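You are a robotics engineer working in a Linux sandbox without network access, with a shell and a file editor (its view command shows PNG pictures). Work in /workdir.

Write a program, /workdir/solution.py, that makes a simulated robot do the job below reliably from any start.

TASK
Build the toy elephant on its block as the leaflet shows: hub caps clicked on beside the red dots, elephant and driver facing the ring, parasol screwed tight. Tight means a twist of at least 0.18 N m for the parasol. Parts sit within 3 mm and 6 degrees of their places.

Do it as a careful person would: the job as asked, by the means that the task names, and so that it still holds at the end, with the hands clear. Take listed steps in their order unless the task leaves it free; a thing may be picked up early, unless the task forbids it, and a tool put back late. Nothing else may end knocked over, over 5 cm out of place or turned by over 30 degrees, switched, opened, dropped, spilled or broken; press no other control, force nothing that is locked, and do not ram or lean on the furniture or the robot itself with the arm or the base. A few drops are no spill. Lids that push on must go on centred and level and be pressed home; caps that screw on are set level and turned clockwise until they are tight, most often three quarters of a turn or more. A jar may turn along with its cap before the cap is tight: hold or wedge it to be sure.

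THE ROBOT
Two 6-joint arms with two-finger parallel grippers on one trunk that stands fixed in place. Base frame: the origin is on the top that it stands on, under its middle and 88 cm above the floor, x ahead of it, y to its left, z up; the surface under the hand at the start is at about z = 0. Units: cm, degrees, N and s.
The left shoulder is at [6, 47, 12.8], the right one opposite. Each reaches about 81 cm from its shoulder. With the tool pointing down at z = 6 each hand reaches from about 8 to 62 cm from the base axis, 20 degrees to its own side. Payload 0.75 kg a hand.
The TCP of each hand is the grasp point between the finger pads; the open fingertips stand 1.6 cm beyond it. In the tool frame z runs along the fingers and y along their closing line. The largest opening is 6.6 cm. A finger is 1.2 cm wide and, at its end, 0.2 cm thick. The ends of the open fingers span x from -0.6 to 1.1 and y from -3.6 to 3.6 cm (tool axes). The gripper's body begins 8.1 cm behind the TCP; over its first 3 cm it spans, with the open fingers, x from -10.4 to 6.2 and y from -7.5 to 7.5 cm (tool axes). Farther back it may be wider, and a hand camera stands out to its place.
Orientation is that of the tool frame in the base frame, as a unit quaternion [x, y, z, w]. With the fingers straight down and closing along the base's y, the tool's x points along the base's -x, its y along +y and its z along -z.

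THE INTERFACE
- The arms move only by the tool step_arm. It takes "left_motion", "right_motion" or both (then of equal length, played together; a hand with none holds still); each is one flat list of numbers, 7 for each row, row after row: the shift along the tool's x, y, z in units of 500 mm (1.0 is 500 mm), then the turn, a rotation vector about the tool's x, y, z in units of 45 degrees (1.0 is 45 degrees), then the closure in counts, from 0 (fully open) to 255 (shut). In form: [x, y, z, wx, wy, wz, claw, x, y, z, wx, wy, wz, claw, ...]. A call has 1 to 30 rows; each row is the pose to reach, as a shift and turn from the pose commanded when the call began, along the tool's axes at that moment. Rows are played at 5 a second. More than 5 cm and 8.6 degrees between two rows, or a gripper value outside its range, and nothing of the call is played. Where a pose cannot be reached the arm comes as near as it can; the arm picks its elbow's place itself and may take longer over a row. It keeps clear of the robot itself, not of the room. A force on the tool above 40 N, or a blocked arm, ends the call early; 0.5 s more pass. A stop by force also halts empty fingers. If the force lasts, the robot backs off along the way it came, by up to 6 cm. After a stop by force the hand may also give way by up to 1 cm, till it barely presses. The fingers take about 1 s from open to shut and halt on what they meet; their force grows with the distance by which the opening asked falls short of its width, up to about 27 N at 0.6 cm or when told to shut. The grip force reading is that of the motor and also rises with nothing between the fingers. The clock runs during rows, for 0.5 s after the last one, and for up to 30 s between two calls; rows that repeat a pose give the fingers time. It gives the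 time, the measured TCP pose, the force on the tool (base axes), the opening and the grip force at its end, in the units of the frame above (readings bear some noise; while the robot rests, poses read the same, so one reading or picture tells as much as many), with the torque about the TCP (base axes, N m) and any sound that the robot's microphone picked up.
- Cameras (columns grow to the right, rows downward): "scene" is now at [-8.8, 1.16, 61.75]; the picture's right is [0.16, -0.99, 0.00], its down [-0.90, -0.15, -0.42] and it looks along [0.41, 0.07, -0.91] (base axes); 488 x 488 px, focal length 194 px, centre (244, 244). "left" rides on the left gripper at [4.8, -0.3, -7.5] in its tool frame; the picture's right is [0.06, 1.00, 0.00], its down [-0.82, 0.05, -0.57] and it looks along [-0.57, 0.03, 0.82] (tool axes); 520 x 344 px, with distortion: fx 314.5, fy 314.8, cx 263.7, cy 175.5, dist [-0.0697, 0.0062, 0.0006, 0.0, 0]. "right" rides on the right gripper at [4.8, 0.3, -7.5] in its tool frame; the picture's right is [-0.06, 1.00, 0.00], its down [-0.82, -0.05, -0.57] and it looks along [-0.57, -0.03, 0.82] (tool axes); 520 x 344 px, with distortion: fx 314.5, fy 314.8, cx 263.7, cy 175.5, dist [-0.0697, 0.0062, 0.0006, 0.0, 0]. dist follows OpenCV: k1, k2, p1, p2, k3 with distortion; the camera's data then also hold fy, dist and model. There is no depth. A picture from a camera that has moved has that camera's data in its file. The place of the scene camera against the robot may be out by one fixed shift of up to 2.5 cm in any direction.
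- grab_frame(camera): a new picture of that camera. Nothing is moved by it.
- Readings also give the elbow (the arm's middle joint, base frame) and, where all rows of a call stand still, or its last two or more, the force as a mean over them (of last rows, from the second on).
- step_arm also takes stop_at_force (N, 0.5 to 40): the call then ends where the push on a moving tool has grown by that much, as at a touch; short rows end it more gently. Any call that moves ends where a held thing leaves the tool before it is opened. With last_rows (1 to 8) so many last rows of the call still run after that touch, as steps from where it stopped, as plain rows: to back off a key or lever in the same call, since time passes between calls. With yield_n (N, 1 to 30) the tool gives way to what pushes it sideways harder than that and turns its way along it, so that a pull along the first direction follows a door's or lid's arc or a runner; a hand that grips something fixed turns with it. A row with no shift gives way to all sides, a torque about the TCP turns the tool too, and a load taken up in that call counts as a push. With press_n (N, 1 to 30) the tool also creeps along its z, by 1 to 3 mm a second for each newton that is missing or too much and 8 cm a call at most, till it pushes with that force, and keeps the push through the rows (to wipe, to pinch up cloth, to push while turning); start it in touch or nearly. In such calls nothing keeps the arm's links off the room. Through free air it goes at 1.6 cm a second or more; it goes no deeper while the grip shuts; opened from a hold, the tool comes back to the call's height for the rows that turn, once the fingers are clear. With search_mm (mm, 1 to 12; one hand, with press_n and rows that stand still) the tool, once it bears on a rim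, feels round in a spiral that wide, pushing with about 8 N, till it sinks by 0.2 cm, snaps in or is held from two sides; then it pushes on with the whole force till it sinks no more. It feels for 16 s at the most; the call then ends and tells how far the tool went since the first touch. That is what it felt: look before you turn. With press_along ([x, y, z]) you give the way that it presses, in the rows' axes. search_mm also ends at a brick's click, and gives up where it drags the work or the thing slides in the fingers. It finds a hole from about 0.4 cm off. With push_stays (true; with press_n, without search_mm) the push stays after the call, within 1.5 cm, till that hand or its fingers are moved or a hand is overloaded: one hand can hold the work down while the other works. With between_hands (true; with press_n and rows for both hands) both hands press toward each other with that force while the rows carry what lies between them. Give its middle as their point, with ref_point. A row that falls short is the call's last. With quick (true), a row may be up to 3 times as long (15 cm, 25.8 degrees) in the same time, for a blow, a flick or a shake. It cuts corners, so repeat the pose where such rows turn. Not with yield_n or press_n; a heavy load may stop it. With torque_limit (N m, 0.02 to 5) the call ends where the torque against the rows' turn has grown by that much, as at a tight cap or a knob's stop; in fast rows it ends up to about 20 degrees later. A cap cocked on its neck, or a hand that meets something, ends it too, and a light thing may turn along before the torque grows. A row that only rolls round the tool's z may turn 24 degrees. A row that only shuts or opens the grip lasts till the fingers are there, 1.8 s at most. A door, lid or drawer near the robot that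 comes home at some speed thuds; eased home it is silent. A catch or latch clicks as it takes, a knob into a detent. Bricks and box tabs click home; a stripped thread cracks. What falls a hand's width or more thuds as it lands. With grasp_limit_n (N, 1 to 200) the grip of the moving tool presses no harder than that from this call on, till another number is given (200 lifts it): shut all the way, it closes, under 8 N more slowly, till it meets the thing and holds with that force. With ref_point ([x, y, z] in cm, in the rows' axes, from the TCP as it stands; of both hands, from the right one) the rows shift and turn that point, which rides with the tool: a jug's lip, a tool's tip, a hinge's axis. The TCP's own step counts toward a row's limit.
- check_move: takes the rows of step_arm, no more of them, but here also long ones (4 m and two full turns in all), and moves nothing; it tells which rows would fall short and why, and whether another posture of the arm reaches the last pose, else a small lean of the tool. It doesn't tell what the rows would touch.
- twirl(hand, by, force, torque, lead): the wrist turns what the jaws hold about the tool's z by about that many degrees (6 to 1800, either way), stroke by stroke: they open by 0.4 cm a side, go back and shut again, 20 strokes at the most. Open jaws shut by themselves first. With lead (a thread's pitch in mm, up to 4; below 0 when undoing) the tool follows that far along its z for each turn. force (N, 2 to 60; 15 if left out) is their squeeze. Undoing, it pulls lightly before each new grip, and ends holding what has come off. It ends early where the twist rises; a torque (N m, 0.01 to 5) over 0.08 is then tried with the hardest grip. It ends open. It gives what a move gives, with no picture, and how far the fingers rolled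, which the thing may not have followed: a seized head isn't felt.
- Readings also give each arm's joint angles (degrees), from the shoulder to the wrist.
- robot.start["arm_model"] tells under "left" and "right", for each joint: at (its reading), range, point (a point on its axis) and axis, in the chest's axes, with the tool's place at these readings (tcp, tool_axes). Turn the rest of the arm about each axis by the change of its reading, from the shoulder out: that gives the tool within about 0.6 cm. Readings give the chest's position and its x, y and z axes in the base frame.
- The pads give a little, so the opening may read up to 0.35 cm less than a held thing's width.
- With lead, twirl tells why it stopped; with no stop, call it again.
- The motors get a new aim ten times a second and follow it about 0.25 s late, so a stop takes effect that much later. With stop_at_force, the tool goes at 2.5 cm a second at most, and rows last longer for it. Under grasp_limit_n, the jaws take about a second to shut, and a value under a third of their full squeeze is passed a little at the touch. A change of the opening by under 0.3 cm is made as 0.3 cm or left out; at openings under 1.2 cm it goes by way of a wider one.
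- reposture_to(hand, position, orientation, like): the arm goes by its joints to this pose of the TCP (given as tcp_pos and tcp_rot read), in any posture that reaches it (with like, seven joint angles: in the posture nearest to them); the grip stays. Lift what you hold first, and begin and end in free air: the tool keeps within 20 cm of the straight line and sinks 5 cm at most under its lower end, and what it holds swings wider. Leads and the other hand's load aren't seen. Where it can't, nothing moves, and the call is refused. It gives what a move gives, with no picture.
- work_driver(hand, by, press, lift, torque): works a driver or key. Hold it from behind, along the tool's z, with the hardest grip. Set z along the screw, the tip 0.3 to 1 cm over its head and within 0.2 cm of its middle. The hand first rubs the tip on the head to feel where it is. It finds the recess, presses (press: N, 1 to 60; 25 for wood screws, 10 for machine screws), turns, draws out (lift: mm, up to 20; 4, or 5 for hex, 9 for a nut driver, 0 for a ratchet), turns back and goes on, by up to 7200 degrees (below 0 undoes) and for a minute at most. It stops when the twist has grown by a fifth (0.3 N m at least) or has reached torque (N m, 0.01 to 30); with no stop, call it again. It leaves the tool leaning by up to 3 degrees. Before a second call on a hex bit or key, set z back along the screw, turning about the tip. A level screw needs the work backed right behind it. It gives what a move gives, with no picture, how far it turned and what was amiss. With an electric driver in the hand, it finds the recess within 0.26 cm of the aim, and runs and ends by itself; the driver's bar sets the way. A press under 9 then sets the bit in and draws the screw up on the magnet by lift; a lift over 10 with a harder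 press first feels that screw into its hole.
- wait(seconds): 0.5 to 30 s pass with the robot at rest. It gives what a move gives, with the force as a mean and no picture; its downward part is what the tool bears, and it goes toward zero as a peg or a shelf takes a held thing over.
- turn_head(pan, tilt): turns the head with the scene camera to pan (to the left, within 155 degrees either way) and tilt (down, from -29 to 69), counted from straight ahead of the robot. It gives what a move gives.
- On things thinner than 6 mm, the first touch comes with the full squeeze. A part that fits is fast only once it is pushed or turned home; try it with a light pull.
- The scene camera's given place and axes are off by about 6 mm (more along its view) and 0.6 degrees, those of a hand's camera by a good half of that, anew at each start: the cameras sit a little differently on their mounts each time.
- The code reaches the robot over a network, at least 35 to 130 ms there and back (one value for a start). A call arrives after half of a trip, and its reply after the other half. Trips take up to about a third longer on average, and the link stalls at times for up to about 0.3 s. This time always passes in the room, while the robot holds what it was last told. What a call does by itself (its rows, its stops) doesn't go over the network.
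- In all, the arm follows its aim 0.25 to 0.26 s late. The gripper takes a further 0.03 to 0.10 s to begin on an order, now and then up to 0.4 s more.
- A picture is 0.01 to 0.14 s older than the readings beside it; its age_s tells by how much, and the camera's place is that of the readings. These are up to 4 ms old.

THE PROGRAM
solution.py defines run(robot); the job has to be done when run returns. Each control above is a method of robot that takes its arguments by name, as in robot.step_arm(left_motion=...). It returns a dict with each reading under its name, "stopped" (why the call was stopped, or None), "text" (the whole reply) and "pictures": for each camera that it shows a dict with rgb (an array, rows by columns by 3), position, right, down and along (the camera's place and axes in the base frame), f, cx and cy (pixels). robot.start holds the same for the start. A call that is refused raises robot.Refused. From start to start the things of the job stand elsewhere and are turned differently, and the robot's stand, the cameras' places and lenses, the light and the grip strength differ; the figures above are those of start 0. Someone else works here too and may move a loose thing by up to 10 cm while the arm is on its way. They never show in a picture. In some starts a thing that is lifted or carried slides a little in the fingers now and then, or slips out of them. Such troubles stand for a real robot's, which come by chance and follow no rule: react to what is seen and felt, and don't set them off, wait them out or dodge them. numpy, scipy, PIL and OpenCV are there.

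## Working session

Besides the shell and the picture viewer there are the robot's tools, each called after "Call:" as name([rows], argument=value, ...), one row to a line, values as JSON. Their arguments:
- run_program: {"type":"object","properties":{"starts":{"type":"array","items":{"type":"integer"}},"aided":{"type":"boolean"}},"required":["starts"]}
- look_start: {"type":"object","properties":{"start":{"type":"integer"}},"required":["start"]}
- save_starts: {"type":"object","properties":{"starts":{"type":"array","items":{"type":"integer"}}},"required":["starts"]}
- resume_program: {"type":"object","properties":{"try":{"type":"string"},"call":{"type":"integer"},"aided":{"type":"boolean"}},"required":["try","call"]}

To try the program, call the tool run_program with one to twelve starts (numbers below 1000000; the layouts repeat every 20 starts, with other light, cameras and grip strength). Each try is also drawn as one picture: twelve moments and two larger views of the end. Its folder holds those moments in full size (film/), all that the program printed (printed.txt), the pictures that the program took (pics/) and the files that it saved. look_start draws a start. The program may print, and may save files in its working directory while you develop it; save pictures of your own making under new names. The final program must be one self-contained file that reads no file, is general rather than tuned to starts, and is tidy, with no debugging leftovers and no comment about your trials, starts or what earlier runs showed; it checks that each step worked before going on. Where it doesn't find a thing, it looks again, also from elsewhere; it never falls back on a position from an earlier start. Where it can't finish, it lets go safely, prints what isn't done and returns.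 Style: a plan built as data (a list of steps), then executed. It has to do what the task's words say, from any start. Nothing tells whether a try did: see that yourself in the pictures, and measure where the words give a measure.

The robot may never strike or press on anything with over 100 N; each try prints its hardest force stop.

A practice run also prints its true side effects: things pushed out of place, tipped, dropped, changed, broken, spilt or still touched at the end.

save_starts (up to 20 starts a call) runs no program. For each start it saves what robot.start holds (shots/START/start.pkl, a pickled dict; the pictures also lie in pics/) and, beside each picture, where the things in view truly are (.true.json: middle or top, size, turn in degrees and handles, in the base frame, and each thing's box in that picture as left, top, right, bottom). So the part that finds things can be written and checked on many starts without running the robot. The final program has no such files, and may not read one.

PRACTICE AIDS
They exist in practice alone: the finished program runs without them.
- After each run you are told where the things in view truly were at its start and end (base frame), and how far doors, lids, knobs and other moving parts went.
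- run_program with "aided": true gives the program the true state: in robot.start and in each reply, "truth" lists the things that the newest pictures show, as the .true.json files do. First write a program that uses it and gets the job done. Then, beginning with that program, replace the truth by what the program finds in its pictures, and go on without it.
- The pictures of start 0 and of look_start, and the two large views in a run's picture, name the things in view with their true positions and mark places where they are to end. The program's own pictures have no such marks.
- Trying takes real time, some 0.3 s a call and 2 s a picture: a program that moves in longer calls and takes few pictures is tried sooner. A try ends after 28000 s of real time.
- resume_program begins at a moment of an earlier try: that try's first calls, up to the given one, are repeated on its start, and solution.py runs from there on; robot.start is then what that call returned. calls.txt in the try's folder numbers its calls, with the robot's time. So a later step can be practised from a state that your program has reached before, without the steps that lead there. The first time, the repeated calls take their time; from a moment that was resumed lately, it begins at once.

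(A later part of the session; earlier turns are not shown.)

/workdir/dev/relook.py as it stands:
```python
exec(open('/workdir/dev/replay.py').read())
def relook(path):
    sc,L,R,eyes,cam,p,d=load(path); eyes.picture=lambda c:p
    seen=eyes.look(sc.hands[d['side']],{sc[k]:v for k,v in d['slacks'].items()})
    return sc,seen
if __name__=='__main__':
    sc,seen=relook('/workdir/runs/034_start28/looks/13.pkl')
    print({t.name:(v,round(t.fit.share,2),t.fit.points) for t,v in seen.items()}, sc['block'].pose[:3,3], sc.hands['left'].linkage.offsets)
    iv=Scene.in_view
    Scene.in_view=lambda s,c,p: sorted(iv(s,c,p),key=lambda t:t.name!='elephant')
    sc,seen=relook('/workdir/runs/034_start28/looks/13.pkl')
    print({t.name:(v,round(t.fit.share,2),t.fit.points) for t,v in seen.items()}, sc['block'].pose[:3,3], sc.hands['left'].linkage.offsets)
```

```bash
cd /workdir && cat src/f_scene.py; grep -n "SHARE" src/d_vision.py src/e_belief.py
```

```text
# ---------------------------------------------------------------- the things on the table

# spins: how many turns about z look alike (0 for a round thing); ups: the ways up that it can rest.
Kind = namedtuple("Kind", "solids spins ups")
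KINDS = {
    "leaflet": Kind(leaflet_solids, 1, [Z]),
    "block": Kind(stand_solids, 1, [Z]),
    "cart": Kind(cart_solids, 1, [Z]),
    "rest": Kind(rest_solids, 1, [Z]),
    "rack": Kind(rack_solids, 1, [Z]),
    "holder": Kind(holder_solids, 4, [Z]),
    "elephant": Kind(elephant_solids, 1, [Z, (0.1, 1, 0), (0.1, -1, 0)]),
    "saddle": Kind(saddle_solids, 2, [Z, -Z, X, Y]),
    "parasol": Kind(parasol_solids, 0, [X, (0.64, 0, -0.77), (0.94, 0, 0.35)]),
    "seat": Kind(seat_solids, 0, [Z, -Z, (1, 0, 0.17)]),
    "driver": Kind(driver_solids, 1, [Z, -X, (-0.5, 0.87, 0), (-0.5, -0.87, 0), (0.97, 0, 0.25)]),
    "axle": Kind(axle_solids, 0, [(0.97, 0, -0.25), Z]),
    "wheel": Kind(wheel_solids, 0, [Z, X]),
    "cap": Kind(cap_solids, 0, [X, Z]),
}

# Where the fixtures hold the parts: the fixture, the part's pose in it, and its play in cm and degrees.
ENDS = {"front": -1, "rear": 1}
STEADY = ("leaflet", "block", "cart")
NESTS = {"cart": ("block", np.eye(4), (0.1, 0.08, 0.02), (0.1, 0.1, 0.8)),
         "parasol": ("holder", shift(0, 0, 0.62), (0.08, 0.08, 0.04), (2, 2, 0))}
for end, sign in ENDS.items():
    NESTS[f"{end} axle"] = ("rest", shift(-4.0, 3.4 * sign, 3.0) @ ry(90), (0.04, 0.06, 0.25), (0.8, 0.8, 0))
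    NESTS[f"{end} wheel"] = ("rack", shift(3.0, 3.4 * sign, 3.0) @ ry(90), (0.06, 0.1, 0.12), (2, 2.5, 0))
    NESTS[f"{end} cap"] = ("rack", shift(-2.42, 3.4 * sign, 3.0) @ ry(-90), (0.05, 0.06, 0.15), (2, 1, 0))


class Thing(Node):
    def __init__(self, name):
        super().__init__()
        self.name, self.kind = name, KINDS[name.split()[-1]]
        self.shape = shape_of(self.kind.solids)
        self.found, self.new, self.confirmed, self.fit = False, True, False, None
        self.slid, self.last_seen = np.zeros(3), None

    @property
    def middle(self):
        return apply(self.pose, self.shape.middle)

    def resting(self, up):
        """Its pose on the table with this way up, and with its middle over the origin."""
        pose = turn_onto(up, Z) if angle_between(up, Z) < 179 else rx(180)
        return shift(*-apply(pose, self.shape.middle)[:2], -apply(pose, self.shape.vertices)[:, 2].min()) @ pose

    def on_table(self, pose, aside, yaw):
        """The covariance of this pose on the table, when it may have slid and turned so much."""
        upright = self.kind.ups[0] is Z and pose[2, 2] > 0.99
        height, tilt = (0.02, 0.15) if upright else (0.1, 4)
        return spread_about(self.shape.middle, spread_of((aside, aside, height), (tilt, tilt, yaw), pose[:3, :3].T))


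class Camera(Node):
    """A camera on its mount, which sits a little off the place that the robot reports."""

    def __init__(self, name, mount, parent=None):
        super().__init__(mount, parent)
        self.name, self.mount, self.table_tint = name, mount, None


class Scene(Belief):
    """The things, the hands and the cameras, as the pictures have shown them."""

    def __init__(self):
        super().__init__()
        self.hands, self.sounds = {}, ""
        names = ["leaflet", "block", "rest", "rack", "elephant", "saddle", "holder", "parasol", "seat", "driver"]
        names += [name for name in NESTS if name not in names]
        self.things = {name: self.add(Thing(name)) for name in names}

    def __getitem__(self, name):
        return self.things[name]

    def heard(self, sound):
        """Whether this sound has come since it was last asked for."""
        came, self.sounds = sound in self.sounds, self.sounds.replace(sound, "")
        return came

    def family(self, thing):
        """A thing and all that rides on it."""
        riders = [other for other in self.things.values() if other.parent is thing and other.found]
        return [thing] + [member for rider in riders for member in self.family(rider)]

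    def forget(self, thing):
        """Takes a thing, and all that it holds, as no longer found."""
        for member in self.family(thing):
            member.found = member.confirmed = False

    def obstacles(self, but=()):
        """The robot's mast and the things that are found, as (shape, pose)."""
        things = [thing for thing in self.things.values() if thing.found and thing not in but]
        return [(shape_of(mast_solids), np.eye(4)), *((thing.shape, thing.pose) for thing in things)]

    def bodies(self, camera, but=(), everything=False):
        """All that may hide something from a camera, as (shape, pose in the camera's frame)."""
        bodies = self.obstacles(but)
        for hand in self.hands.values():
            bodies.append((hand.fingers, hand.tool.pose))
            if hand.camera is not camera:
                bodies.append((shape_of(hand_solids), hand.tool.pose))
        view = inv(camera.pose)
        return [(shape, view @ pose) for shape, pose in bodies
                if everything or apply(view @ pose, shape.middle)[2] > -shape.radius]

    def fit(self, camera, picture, node, shape, others, slack):
        """Fits a node's shape to a picture; gives the fit and a function that takes it in."""
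        pose, slopes, spread = self.relative(camera, node)
        spread = spread + viewing_error(shape, pose) + slack
        fit = align(picture, shape, pose, spread, others)

        def accept():
            self.loosen(node, slack)
            self.learn(slopes, spread, fit.change, fit.spread)
        return fit, accept

    def measure(self, camera, picture, thing, slack=None):
        """Whether a picture shows the thing where it should be; None if too little of it could show."""
        others = self.bodies(camera, [thing])
        fit, accept = self.fit(camera, picture, thing, thing.shape, others, 0)
        for scale in (0.2, 1):
            if slack is not None and fit.share < SURE_SHARE + 0.15 * (scale < 1):
                loose, accept_loose = self.fit(camera, picture, thing, thing.shape, others, scale * slack)
                if loose.share > fit.share + 0.07:
                    fit, accept = loose, accept_loose
        thing.fit = fit
        if fit.points < 25:
            return None
        if fit.share > LEAST_SHARE:
            accept()
        return bool(fit.share > LEAST_SHARE)

    def find_turn(self, camera, picture, thing):
        """Tries a thing at all turns about its axis and takes the best; tells by how much that turned it."""
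        pose, others = inv(camera.pose) @ thing.pose, self.bodies(camera, [thing])
        spread = spread_of((0.15, 0.15, 0.06), (0.5, 0.5, 5))
        fits = {angle: align(picture, thing.shape, pose @ rz(angle), spread, others) for angle in range(-180, 180, 12)}
        angle = max(fits, key=lambda angle: fits[angle].share)
        self.reset(thing, thing.parent, thing.local @ rz(angle + fits[angle].change[5]), 2 * spread)
        self.measure(camera, picture, thing)
        return angle

    def in_view(self, camera, picture):
        """The things near enough to be measured in a picture, those that show best first."""
        shown = {}
        for thing in self.things.values():
            pose = inv(camera.pose) @ thing.pose
            middle = apply(pose, thing.shape.middle)
            size = thing.shape.radius / norm(middle) * picture.focal[0]
            if thing.found and thing.name != "leaflet" and 2 < middle[2] < 42 \
                    and picture.inside(picture.project(middle), -size / 3):
                shown[thing] = size * picture.inside(picture.project(apply(pose, thing.shape.skin[0][:200]))).mean()
        return sorted(shown, key=shown.get, reverse=True)

    def measure_all(self, camera, picture, slacks):
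        """Measures all that a picture shows. A false match spoils those after it, so others may get to go first."""
        things, before, trials = self.in_view(camera, picture), self.state(), []
        for first in range(3):
            self.restore(before)
            seen = {thing: self.measure(camera, picture, thing, slacks.get(thing))
                    for thing in things[first:] + things[:first]}
            found, missed = (sum(thing.fit.points for thing in things if seen[thing] is verdict)
                             for verdict in (True, False))
            trials.append((found, seen, self.state()))
            if not 0 < found < 2 * missed:
                break
        _, seen, state = max(trials, key=lambda trial: trial[0])
        self.restore(state)
        return seen

    def match(self, camera, picture, thing, riders, near):
        """The best match for a thing that holds these riders, in all of a picture that nothing else explains."""
        shape = Shape(*thing.shape.solids,
                      *(placed(local, solid) for rider, local in riders for solid in rider.shape.solids))
        others = self.bodies(camera, [thing, *(rider for rider, _ in riders)])
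        taken = shadow(picture, others, 1) | ~picture.table_area(camera.pose)
        view, matches, trials = inv(camera.pose), [], []
        rests = [rz(yaw) @ thing.resting(up) for up in thing.kind.ups
                 for spins in [thing.kind.spins if abs(up[2]) == 1 else 1]
                 for yaw in (np.arange(0, 360 / spins, 15) if spins else [0])]
        for place, distance in seeds(picture, camera.pose, shape, taken, near):
            matcher = Matcher(picture, shape, distance, taken)
            reach = 0.7 * shape.radius / distance * picture.focal[0] + 2
            matches += [matcher.slide_level(camera.pose, shift(*place[:2], 0) @ rest, reach) for rest in rests]
        for score, pose in sorted(matches, key=lambda match: -match[0]):
            if len(trials) < 6 and score > 0 and all(apart(pose, trial.pose) for trial in trials):
                spread = thing.on_table(pose, 0.006 * norm(pose[:3, 3] - camera.pose[:3, 3]), 6)
                fit = align(picture, shape, view @ pose, spread + 9 * viewing_error(shape, view @ pose), others)
                tiny = shape.radius / norm(pose[:3, 3] - camera.pose[:3, 3]) * picture.focal[0] < 9
                usual = 1.0 if angle_between(pose[2, :3], thing.kind.ups[0]) < 5 or not thing.new else 0.7
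                trials.append(Match(score * usual * (0.25 if tiny else fit.share ** 2), pose, fit, riders, tiny))
        return max(trials, key=lambda trial: trial.score, default=None)

    def search(self, camera, picture, thing, near=None):
        """Looks for a thing anywhere on the table, or near some place."""
        nested = [(self[name], nest[1]) for name, nest in NESTS.items()
                  if nest[0] == thing.name and (self[name].new or self[name].parent is thing)]
        choices = [nested] + [[]] * (thing.name == "holder" and bool(nested))
        matches = [self.match(camera, picture, thing, choice, near) for choice in choices]
        best = max(filter(None, matches), key=lambda match: match.score, default=None)
        if best is None or (best.fit.share < LEAST_SHARE and not best.tiny):
            return False
        self.reset(thing, None, best.pose, thing.on_table(best.pose, 10, 30))
        pose, slopes, before = self.relative(camera, thing)
        gain = before @ inv(before + best.fit.spread + viewing_error(thing.shape, pose))
        self.learn(slopes, before + 1e-8 * np.eye(6), gain @ best.fit.change, before - gain @ before)
        thing.found, thing.new, thing.fit = True, False, best.fit
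        for rider, _ in nested:
            rider.found, rider.new, rider.parent = False, True, None
        for rider, local in best.riders:
            self.reset(rider, thing, local, spread_of(*NESTS[rider.name][2:]))
            rider.found, rider.new, rider.confirmed = True, False, True
        return True


Match = namedtuple("Match", "score pose fit riders tiny")
SURE_SHARE, LEAST_SHARE, HEAD_SHARE = 0.5, 0.38, 0.3


def apart(pose, other):
    step = twist_of(inv(pose) @ other)
    return norm(step[:3]) > 1.5 or norm(step[3:]) > 25


def seeds(picture, camera, shape, taken, near):
    """Places on the table where a picture has unexplained patches of a shape's colours, with their distances."""
    shares = np.bincount(shape.skin[1], minlength=8) / len(shape.skin[1])
    colours = [colour for colour in range(HOLE) if shares[colour] > 0.1]
    evidence = picture.likeness[colours].max(0) * ~taken
    height = shape.middle[2] - shape.vertices[:, 2].min()
    size = shape.radius / camera[2, 3] * picture.focal[0] * 0.8
    evidence = cv2.GaussianBlur(evidence, (0, 0), max(size / 2.5, 1)) - cv2.GaussianBlur(evidence, (0, 0), size)
    found, best = [], evidence.max()
    for _ in range(30):
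        _, peak, _, pixel = cv2.minMaxLoc(evidence)
        if peak < max(0.04, 0.25 * best) or len(found) == 10:
            break
        cv2.circle(evidence, pixel, int(size) + 2, 0, -1)
        place = on_level(camera, picture.rays(pixel), min(height, 4))
        if near is None or norm(place[:2] - near[0][:2]) < near[1]:
            found.append((place, norm(place - camera[:3, 3])))
    return found
```

```bash
cd /workdir && grep -n "near" src/*.py | grep -v "nearest\|nearly\|nearer\|near =\|\[near\]\|#\|\"\"\"" | cut -c1-150; grep -n "search(\|\.match(\|seeds(" dev/hooks.py dev/dry.py dev/relook.py src/*.py | cut -c1-170; python3 - <<'E'
import re,glob
text=''.join(open(f).read() for f in sorted(glob.glob('/workdir/src/*.py')))
for n in re.findall(r'^\s*(?:def|class) (\w+)',text,re.M)+re.findall(r'^([A-Z_]+) =',text,re.M):
    if len(re.findall(r'\b'+n+r'\b',text))==1 and not n.startswith('__'): print('unused',n)
for f in sorted(glob.glob('/workdir/src/*.py')):
    for k,l in enumerate(open(f)):
        if len(l)>121: print(f[-14:],k+1,len(l),l.strip())
E
cat src/a_geometry.py
```

```text
src/d_vision.py:103:        if not len(near):
src/d_vision.py:109:        u, v = flat[near, :1], flat[near, 1:]
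src/d_vision.py:111:        i = near[i]
src/f_scene.py:174:    def match(self, camera, picture, thing, riders, near):
src/f_scene.py:184:        for place, distance in seeds(picture, camera.pose, shape, taken, near):
src/f_scene.py:197:    def search(self, camera, picture, thing, near=None):
src/f_scene.py:202:        matches = [self.match(camera, picture, thing, choice, near) for choice in choices]
src/f_scene.py:228:def seeds(picture, camera, shape, taken, near):
src/f_scene.py:243:        if near is None or norm(place[:2] - near[0][:2]) < near[1]:
src/f_scene.py:184:        for place, distance in seeds(picture, camera.pose, shape, taken, near):
src/f_scene.py:197:    def search(self, camera, picture, thing, near=None):
src/f_scene.py:202:        matches = [self.match(camera, picture, thing, choice, near) for choice in choices]
src/f_scene.py:228:def seeds(picture, camera, shape, taken, near):
src/h_eyes.py:91:            if not thing.confirmed and self.scene.search(hand.camera, self.last, thing):
src/h_eyes.py:117:                scene.search(self.head, picture, thing)
src/h_eyes.py:130:        if scene.search(self.head, picture, thing) and (thing.name == "leaflet" or self.confirm(thing)):
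src/h_eyes.py:133:        places = [place for place, _ in seeds(picture, self.head.pose, thing.shape, taken, None)][:3]
src/h_eyes.py:144:                if scene.search(hand.camera, self.last, thing) and self.confirm(thing):
unused wrap
rc/d_vision.py 231 124 suits = np.where(edges.outline[:, None], (0.1 + 0.9 * inner) * (1 - 0.7 * outer), 0.1 + 0.5 * np.minimum(inner, outer))
/j_handling.py 54 127 hand.travel_to(hand.joints_to(tool(STAND_OFF)), opening=hand.widest_opening(tool(2.2), grip.width, PICK_GAP, [thing]))
c/k_builder.py 73 126 middles, radii = hold.hand.balls(hold.hand.joints_to(tools), hold.grip.width + PICK_GAP, (part, inv(hold.grip.pose)))
import heapq
from collections import Counter, namedtuple
from contextlib import suppress
from functools import cached_property, lru_cache
from itertools import chain, islice, product

import cv2
import numpy as np
from scipy.linalg import block_diag
from scipy.spatial import cKDTree
from scipy.spatial.transform import Rotation

# ---------------------------------------------------------------- geometry
# Lengths are in cm and angles in degrees. A pose is a 4 x 4 matrix.

X, Y, Z = np.eye(3)
inv = np.linalg.inv
norm = np.linalg.norm


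def unit(v):
    v = np.asarray(v, float)
    return v / norm(v)


def shift(x, y=None, z=None):
    pose = np.eye(4)
    pose[:3, 3] = x if y is None else (x, y, z)
    return pose


def turn(rotvec):
    pose = np.eye(4)
    pose[:3, :3] = cv2.Rodrigues(np.radians(np.asarray(rotvec, float)))[0]
    return pose


def rx(angle):
    return turn(X * angle)


def ry(angle):
    return turn(Y * angle)


def rz(angle):
    return turn(Z * angle)


def nudge(twist):
    """The pose of a shift (first three numbers) and a rotation vector (last three)."""
    pose = turn(twist[3:6])
    pose[:3, 3] = twist[:3]
    return pose


def twist_of(pose):
    return np.r_[pose[:3, 3], Rotation.from_matrix(pose[:3, :3]).as_rotvec(degrees=True)]


def frame(origin, z, x):
    """The pose at origin with this z axis and its x axis as near to x as can be."""
    z = unit(z)
    x = unit(np.asarray(x, float) - z * np.dot(x, z))
    pose = shift(origin)
    pose[:3, :3] = np.column_stack([x, np.cross(z, x), z])
    return pose


def apply(pose, points):
    return np.asarray(points, float) @ pose[:3, :3].T + pose[:3, 3]


def about(point, rotation):
    """This rotation, carried out about a point."""
    return shift(point) @ rotation @ shift(-np.asarray(point, float))


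def heading(v):
    return np.degrees(np.arctan2(v[1], v[0]))


def angle_between(a, b):
    return np.degrees(np.arctan2(norm(np.cross(a, b)), np.dot(a, b)))


def wrap(angle):
    return (angle + 180) % 360 - 180


def turn_onto(a, b):
    """The smallest rotation that takes direction a to direction b."""
    axis = np.cross(a, b)
    return turn(axis / max(norm(axis), 1e-12) * angle_between(a, b))
```

```bash
cd /workdir; ls; wc -l src/*; cat src/l_builder.py src/m_plan.py
```

```text
dev
pics
runs
shots
solution.py
src
start0
    96 src/a_geometry.py
   118 src/b_shapes.py
    65 src/c_kinematics.py
   158 src/c_models.py
   240 src/d_vision.py
   194 src/e_belief.py
   247 src/f_scene.py
   340 src/g_hand.py
   148 src/h_eyes.py
    86 src/i_grips.py
   182 src/j_handling.py
   283 src/k_builder.py
   137 src/l_builder.py
    20 src/m_plan.py
  2314 total
# ---------------------------------------------------------------- carrying out a plan

TRIES = 5


class Builder(Fitter):
    """Works through the steps in their order, checks each, and makes good what goes wrong."""

    def __init__(self, robot, plan):
        super().__init__(robot, plan)
        self.done = set()

    def sits(self, step, proud=0.25):
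        left, aside, turned = self.misfit(step)
        return self.is_on(step) and left < proud and norm(aside) < 0.3 and turned < 6

    def inspect(self, step):
        """Looks at a fitted part from its side; one that is gone counts as lost."""
        part = self.scene[step.part]
        hand = self.eyes.go_and_see(part.middle, 17 + part.shape.radius, 45, self.way_in(step), self.scene.family(part))
        self.scene.loosen(part, spread_of((0.03, 0.03, 0.1), (0.5, 0.5, 2)))
        part.confirmed = not hand or self.eyes.look(hand, {part: SLIDE}).get(part) is not False
        if not part.confirmed:
            self.done -= {member.name for member in self.scene.family(part)}
            self.scene.forget(part)

    def take_stock(self):
        """Looks again at all that is in doubt; gives the next step, if there is one."""
        if self.scene.heard("pop"):
            self.done -= {name for name, step in self.steps.items() if step.finish == "click"}
            raise Trouble("something was heard to come loose")
        self.eyes.survey()
        for step in self.steps.values():
            if self.is_on(step) and not self.scene[step.part].confirmed:
                self.inspect(step)
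                if not self.is_on(step):
                    self.eyes.survey()
        return next((step for step in self.steps.values() if step.part not in self.done), None)

    def leave(self, hand, step):
        """Lets go of a part that holds on its base."""
        if step.finish == "click":
            self.done.add(step.part)
        self.let_go(hand, self.scene[step.base])

    def carry_out(self, step):
        part, was_on = self.scene[step.part], self.is_on(step)
        if step.finish == "click" or not self.sits(step, step.proud):
            hand = self.fetch(step)
            loose = not was_on or self.withdraw(hand, step)
            if loose:
                self.mate(hand, step)
            self.leave(hand, step)
            if loose and step.backed:
                self.unbrace(hand.other, self.steps[step.base])
            self.scene.loosen(part, spread_of(0.08, 1))
            if not self.eyes.look(hand, {part: SLIDE}).get(part) or not self.sits(step, step.proud):
                self.inspect(step)
            if not self.sits(step, step.proud) and step.part not in self.done:
                raise Trouble(f"the {part.name} does not sit in its place")
        if step.finish == "screw":
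            self.screw(step)
        self.done.add(step.part)
        for hand in self.hands:
            hand.mishaps.clear()

    def note_loss(self, hand):
        """Takes a thing that has left the fingers to be on its base, back where it came from, or lost."""
        scene, thing = self.scene, hand.held
        step, nest = self.steps[thing.name], NESTS.get(thing.name)
        hand.held, thing.confirmed = None, False
        for pose in (thing.last_seen, thing.pose):
            scene.reset(thing, None, pose, SLIDE)
            left, aside, _ = self.misfit(step)
            left *= self.way_in(step)[2] > -0.9
            if norm(aside) < 0.6 and left < step.travel:
                return scene.reset(thing, scene[step.base], shift(-step.way * left) @ step.seat, spread_of(0.15, 2))
            if nest and norm((pose - scene[nest[0]].pose @ nest[1])[:2, 3]) < 2.5:
                return scene.reset(thing, scene[nest[0]], nest[1], 4 * spread_of(*nest[2:]))
        scene.forget(thing)

    def free_hands(self):
        """Gets both hands empty and out of the work."""
        for hand in self.hands:
            if hand.held and hand.held.name in FIXTURES:
                self.let_go(hand)
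            if hand.holds():
                step = self.steps[hand.held.name]
                left, aside, _ = self.misfit(step, step.tip)
                if left < step.travel + HOVER / 2 and norm(aside) < 1.5 and not self.withdraw(hand, step):
                    self.leave(hand, step)
            if hand.held and not hand.holds():
                self.note_loss(hand)
        for hand in sorted(self.hands, key=Hand.holds):
            if hand.held:
                self.set_aside(hand)
            hand.retreat()

    def doubt(self, step):
        """Marks a part and its fixture to be looked at again, and the hands' postures to be avoided."""
        for hand in self.hands:
            hand.mishaps.append(hand.joints)
        part = self.scene[step.part]
        part.confirmed = False
        if part.parent in map(self.scene.__getitem__, FIXTURES):
            part.parent.confirmed = False

    def look_over(self):
        """Tells whether all the parts are still there."""
        for step in self.steps.values():
            if self.is_on(step):
                self.inspect(step)
        return len(self.done) == len(self.steps)

    def build(self):
        """Tells what is not done in the end."""
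        step, setbacks = None, Counter()
        for hand in self.hands:
            hand.take_aim(PARKED, like=np.insert(PARKED, 2, 0).tolist())
        while max(setbacks.values(), default=0) < TRIES:
            try:
                self.free_hands()
                step = self.take_stock()
                if step:
                    self.carry_out(step)
                elif self.look_over():
                    break
            except Trouble as trouble:
                print(f"Setback: {trouble}.")
                setbacks[step and step.part] += 1
                if step:
                    self.doubt(step)
        with suppress(Trouble):
            self.free_hands()
        return [name for name, step in self.steps.items() if name not in self.done or not self.sits(step, 0.3)]


# ---------------------------------------------------------------- the plan

PLAN = [
    *(Step(f"{end} axle", "cart", shift(4.42 * sign, 3.7, -1.35) @ rx(90), -Y, 8.35, (0, 0, 8.87), gap=-0.4, proud=0.8)
      for end, sign in ENDS.items()),
    *(Step(f"{end} wheel", f"{end} axle", shift(0, 0, 7.42), -Z, 1.95, (0, 0, -0.5), backed=True, proud=0.4)
      for end in ENDS),
    *(Step(f"{end} cap", f"{end} axle", shift(0, 0, 7.97), -Z, 0.9, (0, 0, 0), backed=True, finish="click")
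      for end in ENDS),
    Step("elephant", "cart", shift(0.19, 0, 0), -Z, 0.5, (0, 0, -0.5)),
    Step("saddle", "elephant", shift(0, 0, 7.83), -Z, 1.52, (0, 0, 0), askew=3),
    Step("seat", "elephant", shift(0, 0, 8.1), -Z, 1.25, (0, 0, 0)),
    Step("driver", "elephant", shift(-4.83, 0, 8.4), -Z, 0.68, (0, 0, 0), keyed=True),
    Step("parasol", "elephant", shift(0, 0, 8.45), -Z, 0.91, (0, 0, 0), proud=0.58, finish="screw"),
]


def run(robot):
    undone = Builder(robot, PLAN).build()
    print(f"Not done: {', '.join(undone)}." if undone else "The toy elephant is built.")
```

```bash
cd /workdir; cat src/k_builder.py
```

```text
# ---------------------------------------------------------------- fitting the parts

# A part goes to `seat` on `base`, the last `travel` cm along `way` (both in the base's frame); `tip` enters first.
# The fingers need `gap` more room than the part there. With `backed`, the other hand holds the base against the
# push. Once let go, the part may stand `proud` by so much; `finish` tells how it is made fast. A `keyed` part looks
# nearly round but goes on only the right way round. One that a screw may drag along is set `askew` against that.
Step = namedtuple("Step", "part base seat way travel tip gap backed proud finish keyed askew",
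                  defaults=[0.0, False, 0.25, None, False, 0.0])
Misfit = namedtuple("Misfit", "left aside turned")
CART_PLAY = spread_of((0.06, 0.06, 0.01), (0.1, 0.1, 0.7))
HOVER, NEARLY = 0.9, 0.3
FINGERTIPS = np.array(list(product((-0.15, 0.85), (-0.15, 0.15), [1.6])))
THREAD = 1470  # degrees by which the parasol turns until it meets the seat
SNUG, TIGHT, FIRM = 0.1, 0.4, 0.68  # N m over what it takes to turn the parasol while it runs freely


def twist_needed(turned):
    """More is asked of a twist that comes too early for the seat, or that grows slowly as the parts give."""
    return TIGHT if abs(turned - THREAD) < 70 or turned > THREAD + 170 else FIRM


class Fitter(Handler):
    """Puts parts in their places."""

    def __init__(self, robot, plan):
        super().__init__(robot)
        self.steps = {step.part: step for step in plan}
        self.screwed = 0

    def is_on(self, step):
        part = self.scene[step.part]
        return part.found and part.parent is self.scene[step.base]

    def base_pose(self, step):
        """Where a step's base is, or will be once it is fitted and pushed home itself."""
        below = self.steps.get(step.base)
        if below and not self.is_on(below):
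            return self.seat_pose(below)
        return shift(self.misfit(below).left * self.way_in(below) if step.backed else 0) @ self.scene[step.base].pose

    def seat_pose(self, step, left=0.0):
        return self.base_pose(step) @ shift(-step.way * left) @ step.seat

    def way_in(self, step):
        return self.base_pose(step)[:3, :3] @ step.way

    def way_out(self, step):
        return -(step.travel + HOVER) * self.way_in(step)

    def misfit(self, step, point=(0, 0, 0)):
        """How far a part has yet to go, how a point of it lies off that line, and by how much it is turned."""
        part, seat = self.scene[step.part], self.scene[step.base].pose @ step.seat
        pose = max((inv(seat) @ part.pose @ turned for turned in look_alikes(part)), key=np.trace)
        off, way = apply(pose, point) - point, step.way @ step.seat[:3, :3]
        aside = seat[:3, :3] @ (off - way * (off @ way))
        return Misfit(-off @ way, aside, norm(twist_of(pose)[3:5 + bool(part.kind.spins)]))

    def place_costs(self, step):
        return self.costs_at(self.scene[step.part], self.seat_pose(step, NEARLY), self.way_out(step), step.gap)

    def clear_way(self, part, pose, way, gap, stays=None):
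        """Moves aside what hinders the hand that takes a part to or from a pose."""
        scene = self.scene
        loose = [thing for thing in scene.things.values() if thing.found and thing.parent is None
                 and thing.name not in STEADY and thing not in (part, stays)]
        hold = best_hold(part, self.costs_at(part, pose, way, gap, list(chain(*map(scene.family, loose)))))
        if hold.cost == np.inf:
            raise Trouble(f"no hand reaches the {part.name} or its place")
        plain = best_hold(part, self.costs_at(part, pose, way, gap))
        hold = plain if plain.cost < hold.cost + 2 else hold
        tool = pose @ hold.turned @ hold.grip.pose
        tools = np.array([shift(way * share) @ tool for share in np.linspace(0, 1, 16)])
        middles, radii = hold.hand.balls(hold.hand.joints_to(tools), hold.grip.width + PICK_GAP, (part, inv(hold.grip.pose)))
        for thing in loose:
            bodies = [(member.shape, member.pose) for member in scene.family(thing) if member is not part]
            if room_among(bodies, middles, radii, 1).min() < 0.25:
                if thing.name in FIXTURES:
                    self.slide_aside(thing, middles, radii)
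                else:
                    self.relay(thing, self.place_costs(self.steps[thing.name]))

    def withdraw(self, hand, step):
        """Tries the held part with a light pull and, if it comes, draws it off its base; tells whether it came."""
        before = self.misfit(step).left
        hand.glide(shift(-1.1 * self.way_in(step)) @ hand.tool.pose, 0.15)
        self.scene.loosen(self.scene["cart"], CART_PLAY * 4)
        self.watch(hand)
        left = self.misfit(step).left
        if left < before + 0.7:
            return False
        self.scene.heard("pop")
        if left < step.travel + HOVER:
            hand.glide(shift(self.way_out(step) + left * self.way_in(step)) @ hand.tool.pose, 0.2)
        return True

    def fetch(self, step):
        """Takes a part in a grip with which it can be fitted, and with its way free; gives the hand."""
        part = self.scene[step.part]
        self.clear_way(part, self.seat_pose(step, NEARLY), self.way_out(step), step.gap)
        place_costs = self.place_costs(step)
        if self.is_on(step):
            pick_costs = self.costs_at(part, part.pose, self.way_out(step), step.gap)
            return self.grasp(part, best_hold(part, pick_costs, place_costs))
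        if step.keyed:
            self.eyes.study(part)
        if best_hold(part, self.costs_at(part, part.pose)).cost == np.inf:
            self.clear_way(part, part.pose, LIFT, PICK_GAP, stays=part.parent)
        hold = best_hold(part, self.costs_at(part, part.pose), place_costs)
        if hold.cost > best_hold(part, place_costs).cost + 6:
            self.relay(part, place_costs, unless=hold.cost - 5)
            hold = best_hold(part, self.costs_at(part, part.pose), place_costs)
        return self.pick(part, hold)

    def brace(self, hand, step):
        """Sets a hand's shut fingertips behind a fitted axle's hub; gives a function that pushes there."""
        axle, way = self.scene[step.part], self.way_in(step)
        grid = np.array(list(product(range(-40, 41, 20), range(30, 71, 10), range(-90, 91, 45))))
        turns = [rz(heading(way) + aside) @ ry(-lean) @ DOWN @ rz(spin) for aside, lean, spin in grid]

        def tool(turned, left):
            reach = FINGERTIPS @ (way @ turned[:3, :3])
            touch = FINGERTIPS[reach > reach.max() - 0.05].mean(0)
            return shift(apply(self.seat_pose(step, left), (0, 0, -0.5))) @ turned @ shift(-touch)

        joints = hand.joints_to(np.array([[tool(turned, left) for turned in turns] for left in (0, 0.6, 4)]))
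        room = np.min([hand.clearance(joints[0], 0, but=list(self.scene.things.values()), most=4) - 2,
                       2.5 * hand.clearance(joints[0], 0, but=[axle], alone=True),
                       2.5 * hand.clearance(joints[1], 0, alone=True),
                       hand.clearance(joints[2], FULL_OPENING, most=1.5)], 0)
        costs = hand.awkwardness(joints).max(0) + abs(grid - (0, 50, 0)) @ (0.08, 0.04, 0.02)
        costs += np.where(room > 0.3, 4 * np.maximum(1.5 - room, 0), np.inf)
        if costs.min() == np.inf:
            raise Trouble(f"the {hand.side} hand cannot get behind the {axle.name}")
        turned = turns[costs.argmin()]
        self.scene.loosen(axle, spread_of((0.02, 0.02, 0.5), 0.2))
        hand.travel_to(hand.joints_to(tool(turned, max(self.misfit(step).left, 0) + 4)), opening=FULL_OPENING)
        self.see(hand, axle)
        nearer = np.array([tool(turned, self.misfit(step).left + gap) for gap in (4, 2.8, 2, 1.2)])
        rooms = hand.clearance(hand.joints_to(nearer), most=1.0, alone=True)
        hand.settle(nearer[np.count_nonzero(np.minimum.accumulate(rooms[1:]) > 0.6)], within=0.2)
        self.see(hand, axle)
        hand.grip(0)
        hand.settle(tool(turned, self.misfit(step).left + 0.8), within=0.2)
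        hand.glide(tool(turned, -0.1), 0.12, free=False, force=way * 2)
        depth = (tool(turned, 0) - hand.tool.pose)[:3, 3] @ way
        if depth > 0.6:
            raise Trouble(f"the {axle.name} does not go home")
        if hand.error_at(tool(turned, depth), FINGERTIPS[0])[0] > 0.25:
            hand.settle(tool(turned, depth + 0.4), within=0.15, pace=0.15)

        def back(force):
            hand.glide(tool(turned, depth), 0.12, free=False, force=way * force)
            self.scene.loosen(self.scene["cart"], CART_PLAY * 4)

        back(4)
        spin = rz(heading((inv(step.seat) @ axle.local)[:, 0]))
        self.scene.reset(axle, axle.parent, step.seat @ spin, spread_about((0, 0, 3.7), spread_of(0.04, (0.6, 0.6, 0))))
        return back

    def unbrace(self, hand, step):
        hand.relax()
        hand.glide(shift(-2.5 * self.way_in(step)) @ hand.tool.pose, 0.25)
        hand.grip(FULL_OPENING)
        self.scene.loosen(self.scene["cart"], CART_PLAY)
        self.eyes.look(hand)

    def mate(self, hand, step):
        """Brings the held part to its place and pushes it on."""
        part, base = hand.held, self.scene[step.base]
        turned = rz(step.askew) @ self.best_turn(hand, self.seat_pose(step, NEARLY), self.way_out(step))
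        back, observer, aside = None, None, np.zeros(3)

        def tool(left):
            return shift(aside) @ self.seat_pose(step, left) @ turned @ inv(part.local)

        def line_up(left, within, pace):
            hand.settle(tool(left), apply(part.local @ inv(turned), step.tip), within, pace)
            self.watch(hand, observer)

        def push(left, force=0.0):
            hand.glide(tool(max(left, -0.15)), 0.12, free=False, force=self.way_in(step) * force)
            self.scene.loosen(self.scene["cart"], CART_PLAY)
            self.watch(hand, observer)
            return self.misfit(step).left

        def enter(offsets):
            """Pushes the tip in; if it butts on the rim, slides it to these offsets round the spot."""
            aside[:] = 0
            line_up(step.travel + 0.3, 0.08, 0.15)
            if norm(self.misfit(step, step.tip).aside) > 0.15:
                line_up(step.travel + 0.3, 0.08, 0.15)
            stall = push(step.travel - 0.6)
            if stall < step.travel - 0.25:
                return True
            middle = -self.misfit(step, step.tip).aside
            for offset in offsets:
                aside[:] = middle + self.seat_pose(step)[:3, :2] @ offset
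                if push(stall - 0.45) < stall - 0.27:
                    aside[:] = self.misfit(step, step.tip).aside
                    return True
            return False

        self.scene.heard("snap")
        self.screwed = 0
        hand.travel_to(hand.joints_to(shift(0, 0, 1.5) @ tool(step.travel + HOVER)), 1.2)
        self.watch(hand)
        if step.backed:
            back = self.brace(hand.other, self.steps[step.base])
            self.watch(hand)
        line_up(step.travel + 0.8, 0.2, 0.3)
        for size in (0.2 * step.backed, 0.2, 0.33):
            if enter([(0, 0), *size * circle(int(32 * size))] if size else []):
                break
            if step.travel < 1.6 and not step.backed and not observer:
                entry = apply(self.seat_pose(step, step.travel), step.tip)
                observer = self.eyes.go_and_see(entry, 19, 35, unit(entry - hand.camera.pose[:3, 3]), [part, base])
        else:
            raise Trouble(f"the {part.name} does not go in")
        for left in np.arange(step.travel - 4.8, -4.4, -4.2):
            push(left)
        if step.finish == "click" and not self.scene.heard("snap"):
            for force in (6, 10, 14, 17, 20):
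                back(force + 4)
                push(self.misfit(step).left - 0.1, force)
                if self.scene.heard("snap"):
                    return
            back(0)
            if self.withdraw(hand, step):
                raise Trouble(f"the {part.name} does not click on")

    def plan_strokes(self, part):
        """The hold, and the arc from there in degrees, with which a hand best turns a part clockwise."""
        grips, turns, options = grips_of(part), look_alikes(part), []
        for hand, costs in self.costs_at(part, part.pose, Z, 1.2).items():
            for count in range(2, 11, 2):
                worst = np.max([np.roll(costs, k, 1) for k in range(count + 1)], 0)
                totals = worst + 2 * np.array([[grip.cost] for grip in grips]) + 24 / count
                grip, first = np.unravel_index(totals.argmin(), totals.shape)
                options.append((Hold(totals.min(), hand, grips[grip], turns[first]), 10 * count))
        return min(options, key=lambda option: option[0].cost)

    def screw(self, step):
        """Turns a part that stands on its thread, stroke by stroke, until it is tight."""
        part = self.scene[step.part]
        hold, arc = self.plan_strokes(part)
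        hand, spin, twists = hold.hand, rz(heading(part.local[:, 0])) @ hold.turned, [0.05] * 8

        def stroke(*span):
            seat = self.seat_pose(step, self.misfit(step).left) @ spin
            return hand.joints_to(np.array([seat @ rz(-angle) @ hold.grip.pose for angle in range(*span)]))

        def turn_on():
            """Turns through one stroke, in short steps as the end nears; tells whether the part got tight."""
            angle, twist = 0, 0.0
            while angle < arc:
                end = min(angle + (8 if self.screwed > THREAD - 40 or twist > SNUG else 20), arc)
                if not hand.follow(stroke(angle + 2, end + 1, 2), 0.6, free=False, force=-3 * Z):
                    raise Trouble(f"the {hand.side} hand was stopped as it turned the {part.name}")
                axis, self.screwed, angle = hand.tool.pose[:3, 2], self.screwed + end - angle, end
                twists.append(hand.torque @ axis / axis[2])
                twist = twists[-1] - np.median(twists)
                if twist > twist_needed(self.screwed):
                    return True
            return False

        self.approach(part, hold)
        for _ in range(2200 // arc):
            hand.settle(hand.pose_at(stroke(1)[0]), within=0.12)
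            hand.grip(0)
            if abs(hand.opening - hold.grip.width) > 0.45:
                raise Trouble(f"the fingers missed the {part.name}")
            tight = turn_on()
            hand.relax()
            hand.grip(FULL_OPENING)
            self.scene.loosen(self.scene["cart"], CART_PLAY)
            self.scene.loosen(part, spread_of((0.02, 0.02, 0.06), (0.3, 0.3, 0)))
            if tight:
                return hand.glide(hand.tool.pose @ shift(0, 0, -STAND_OFF), 0.25)
            hand.follow(stroke(arc, -1, -2))
            self.see(hand, part)
        raise Trouble(f"the {part.name} does not get tight")
```

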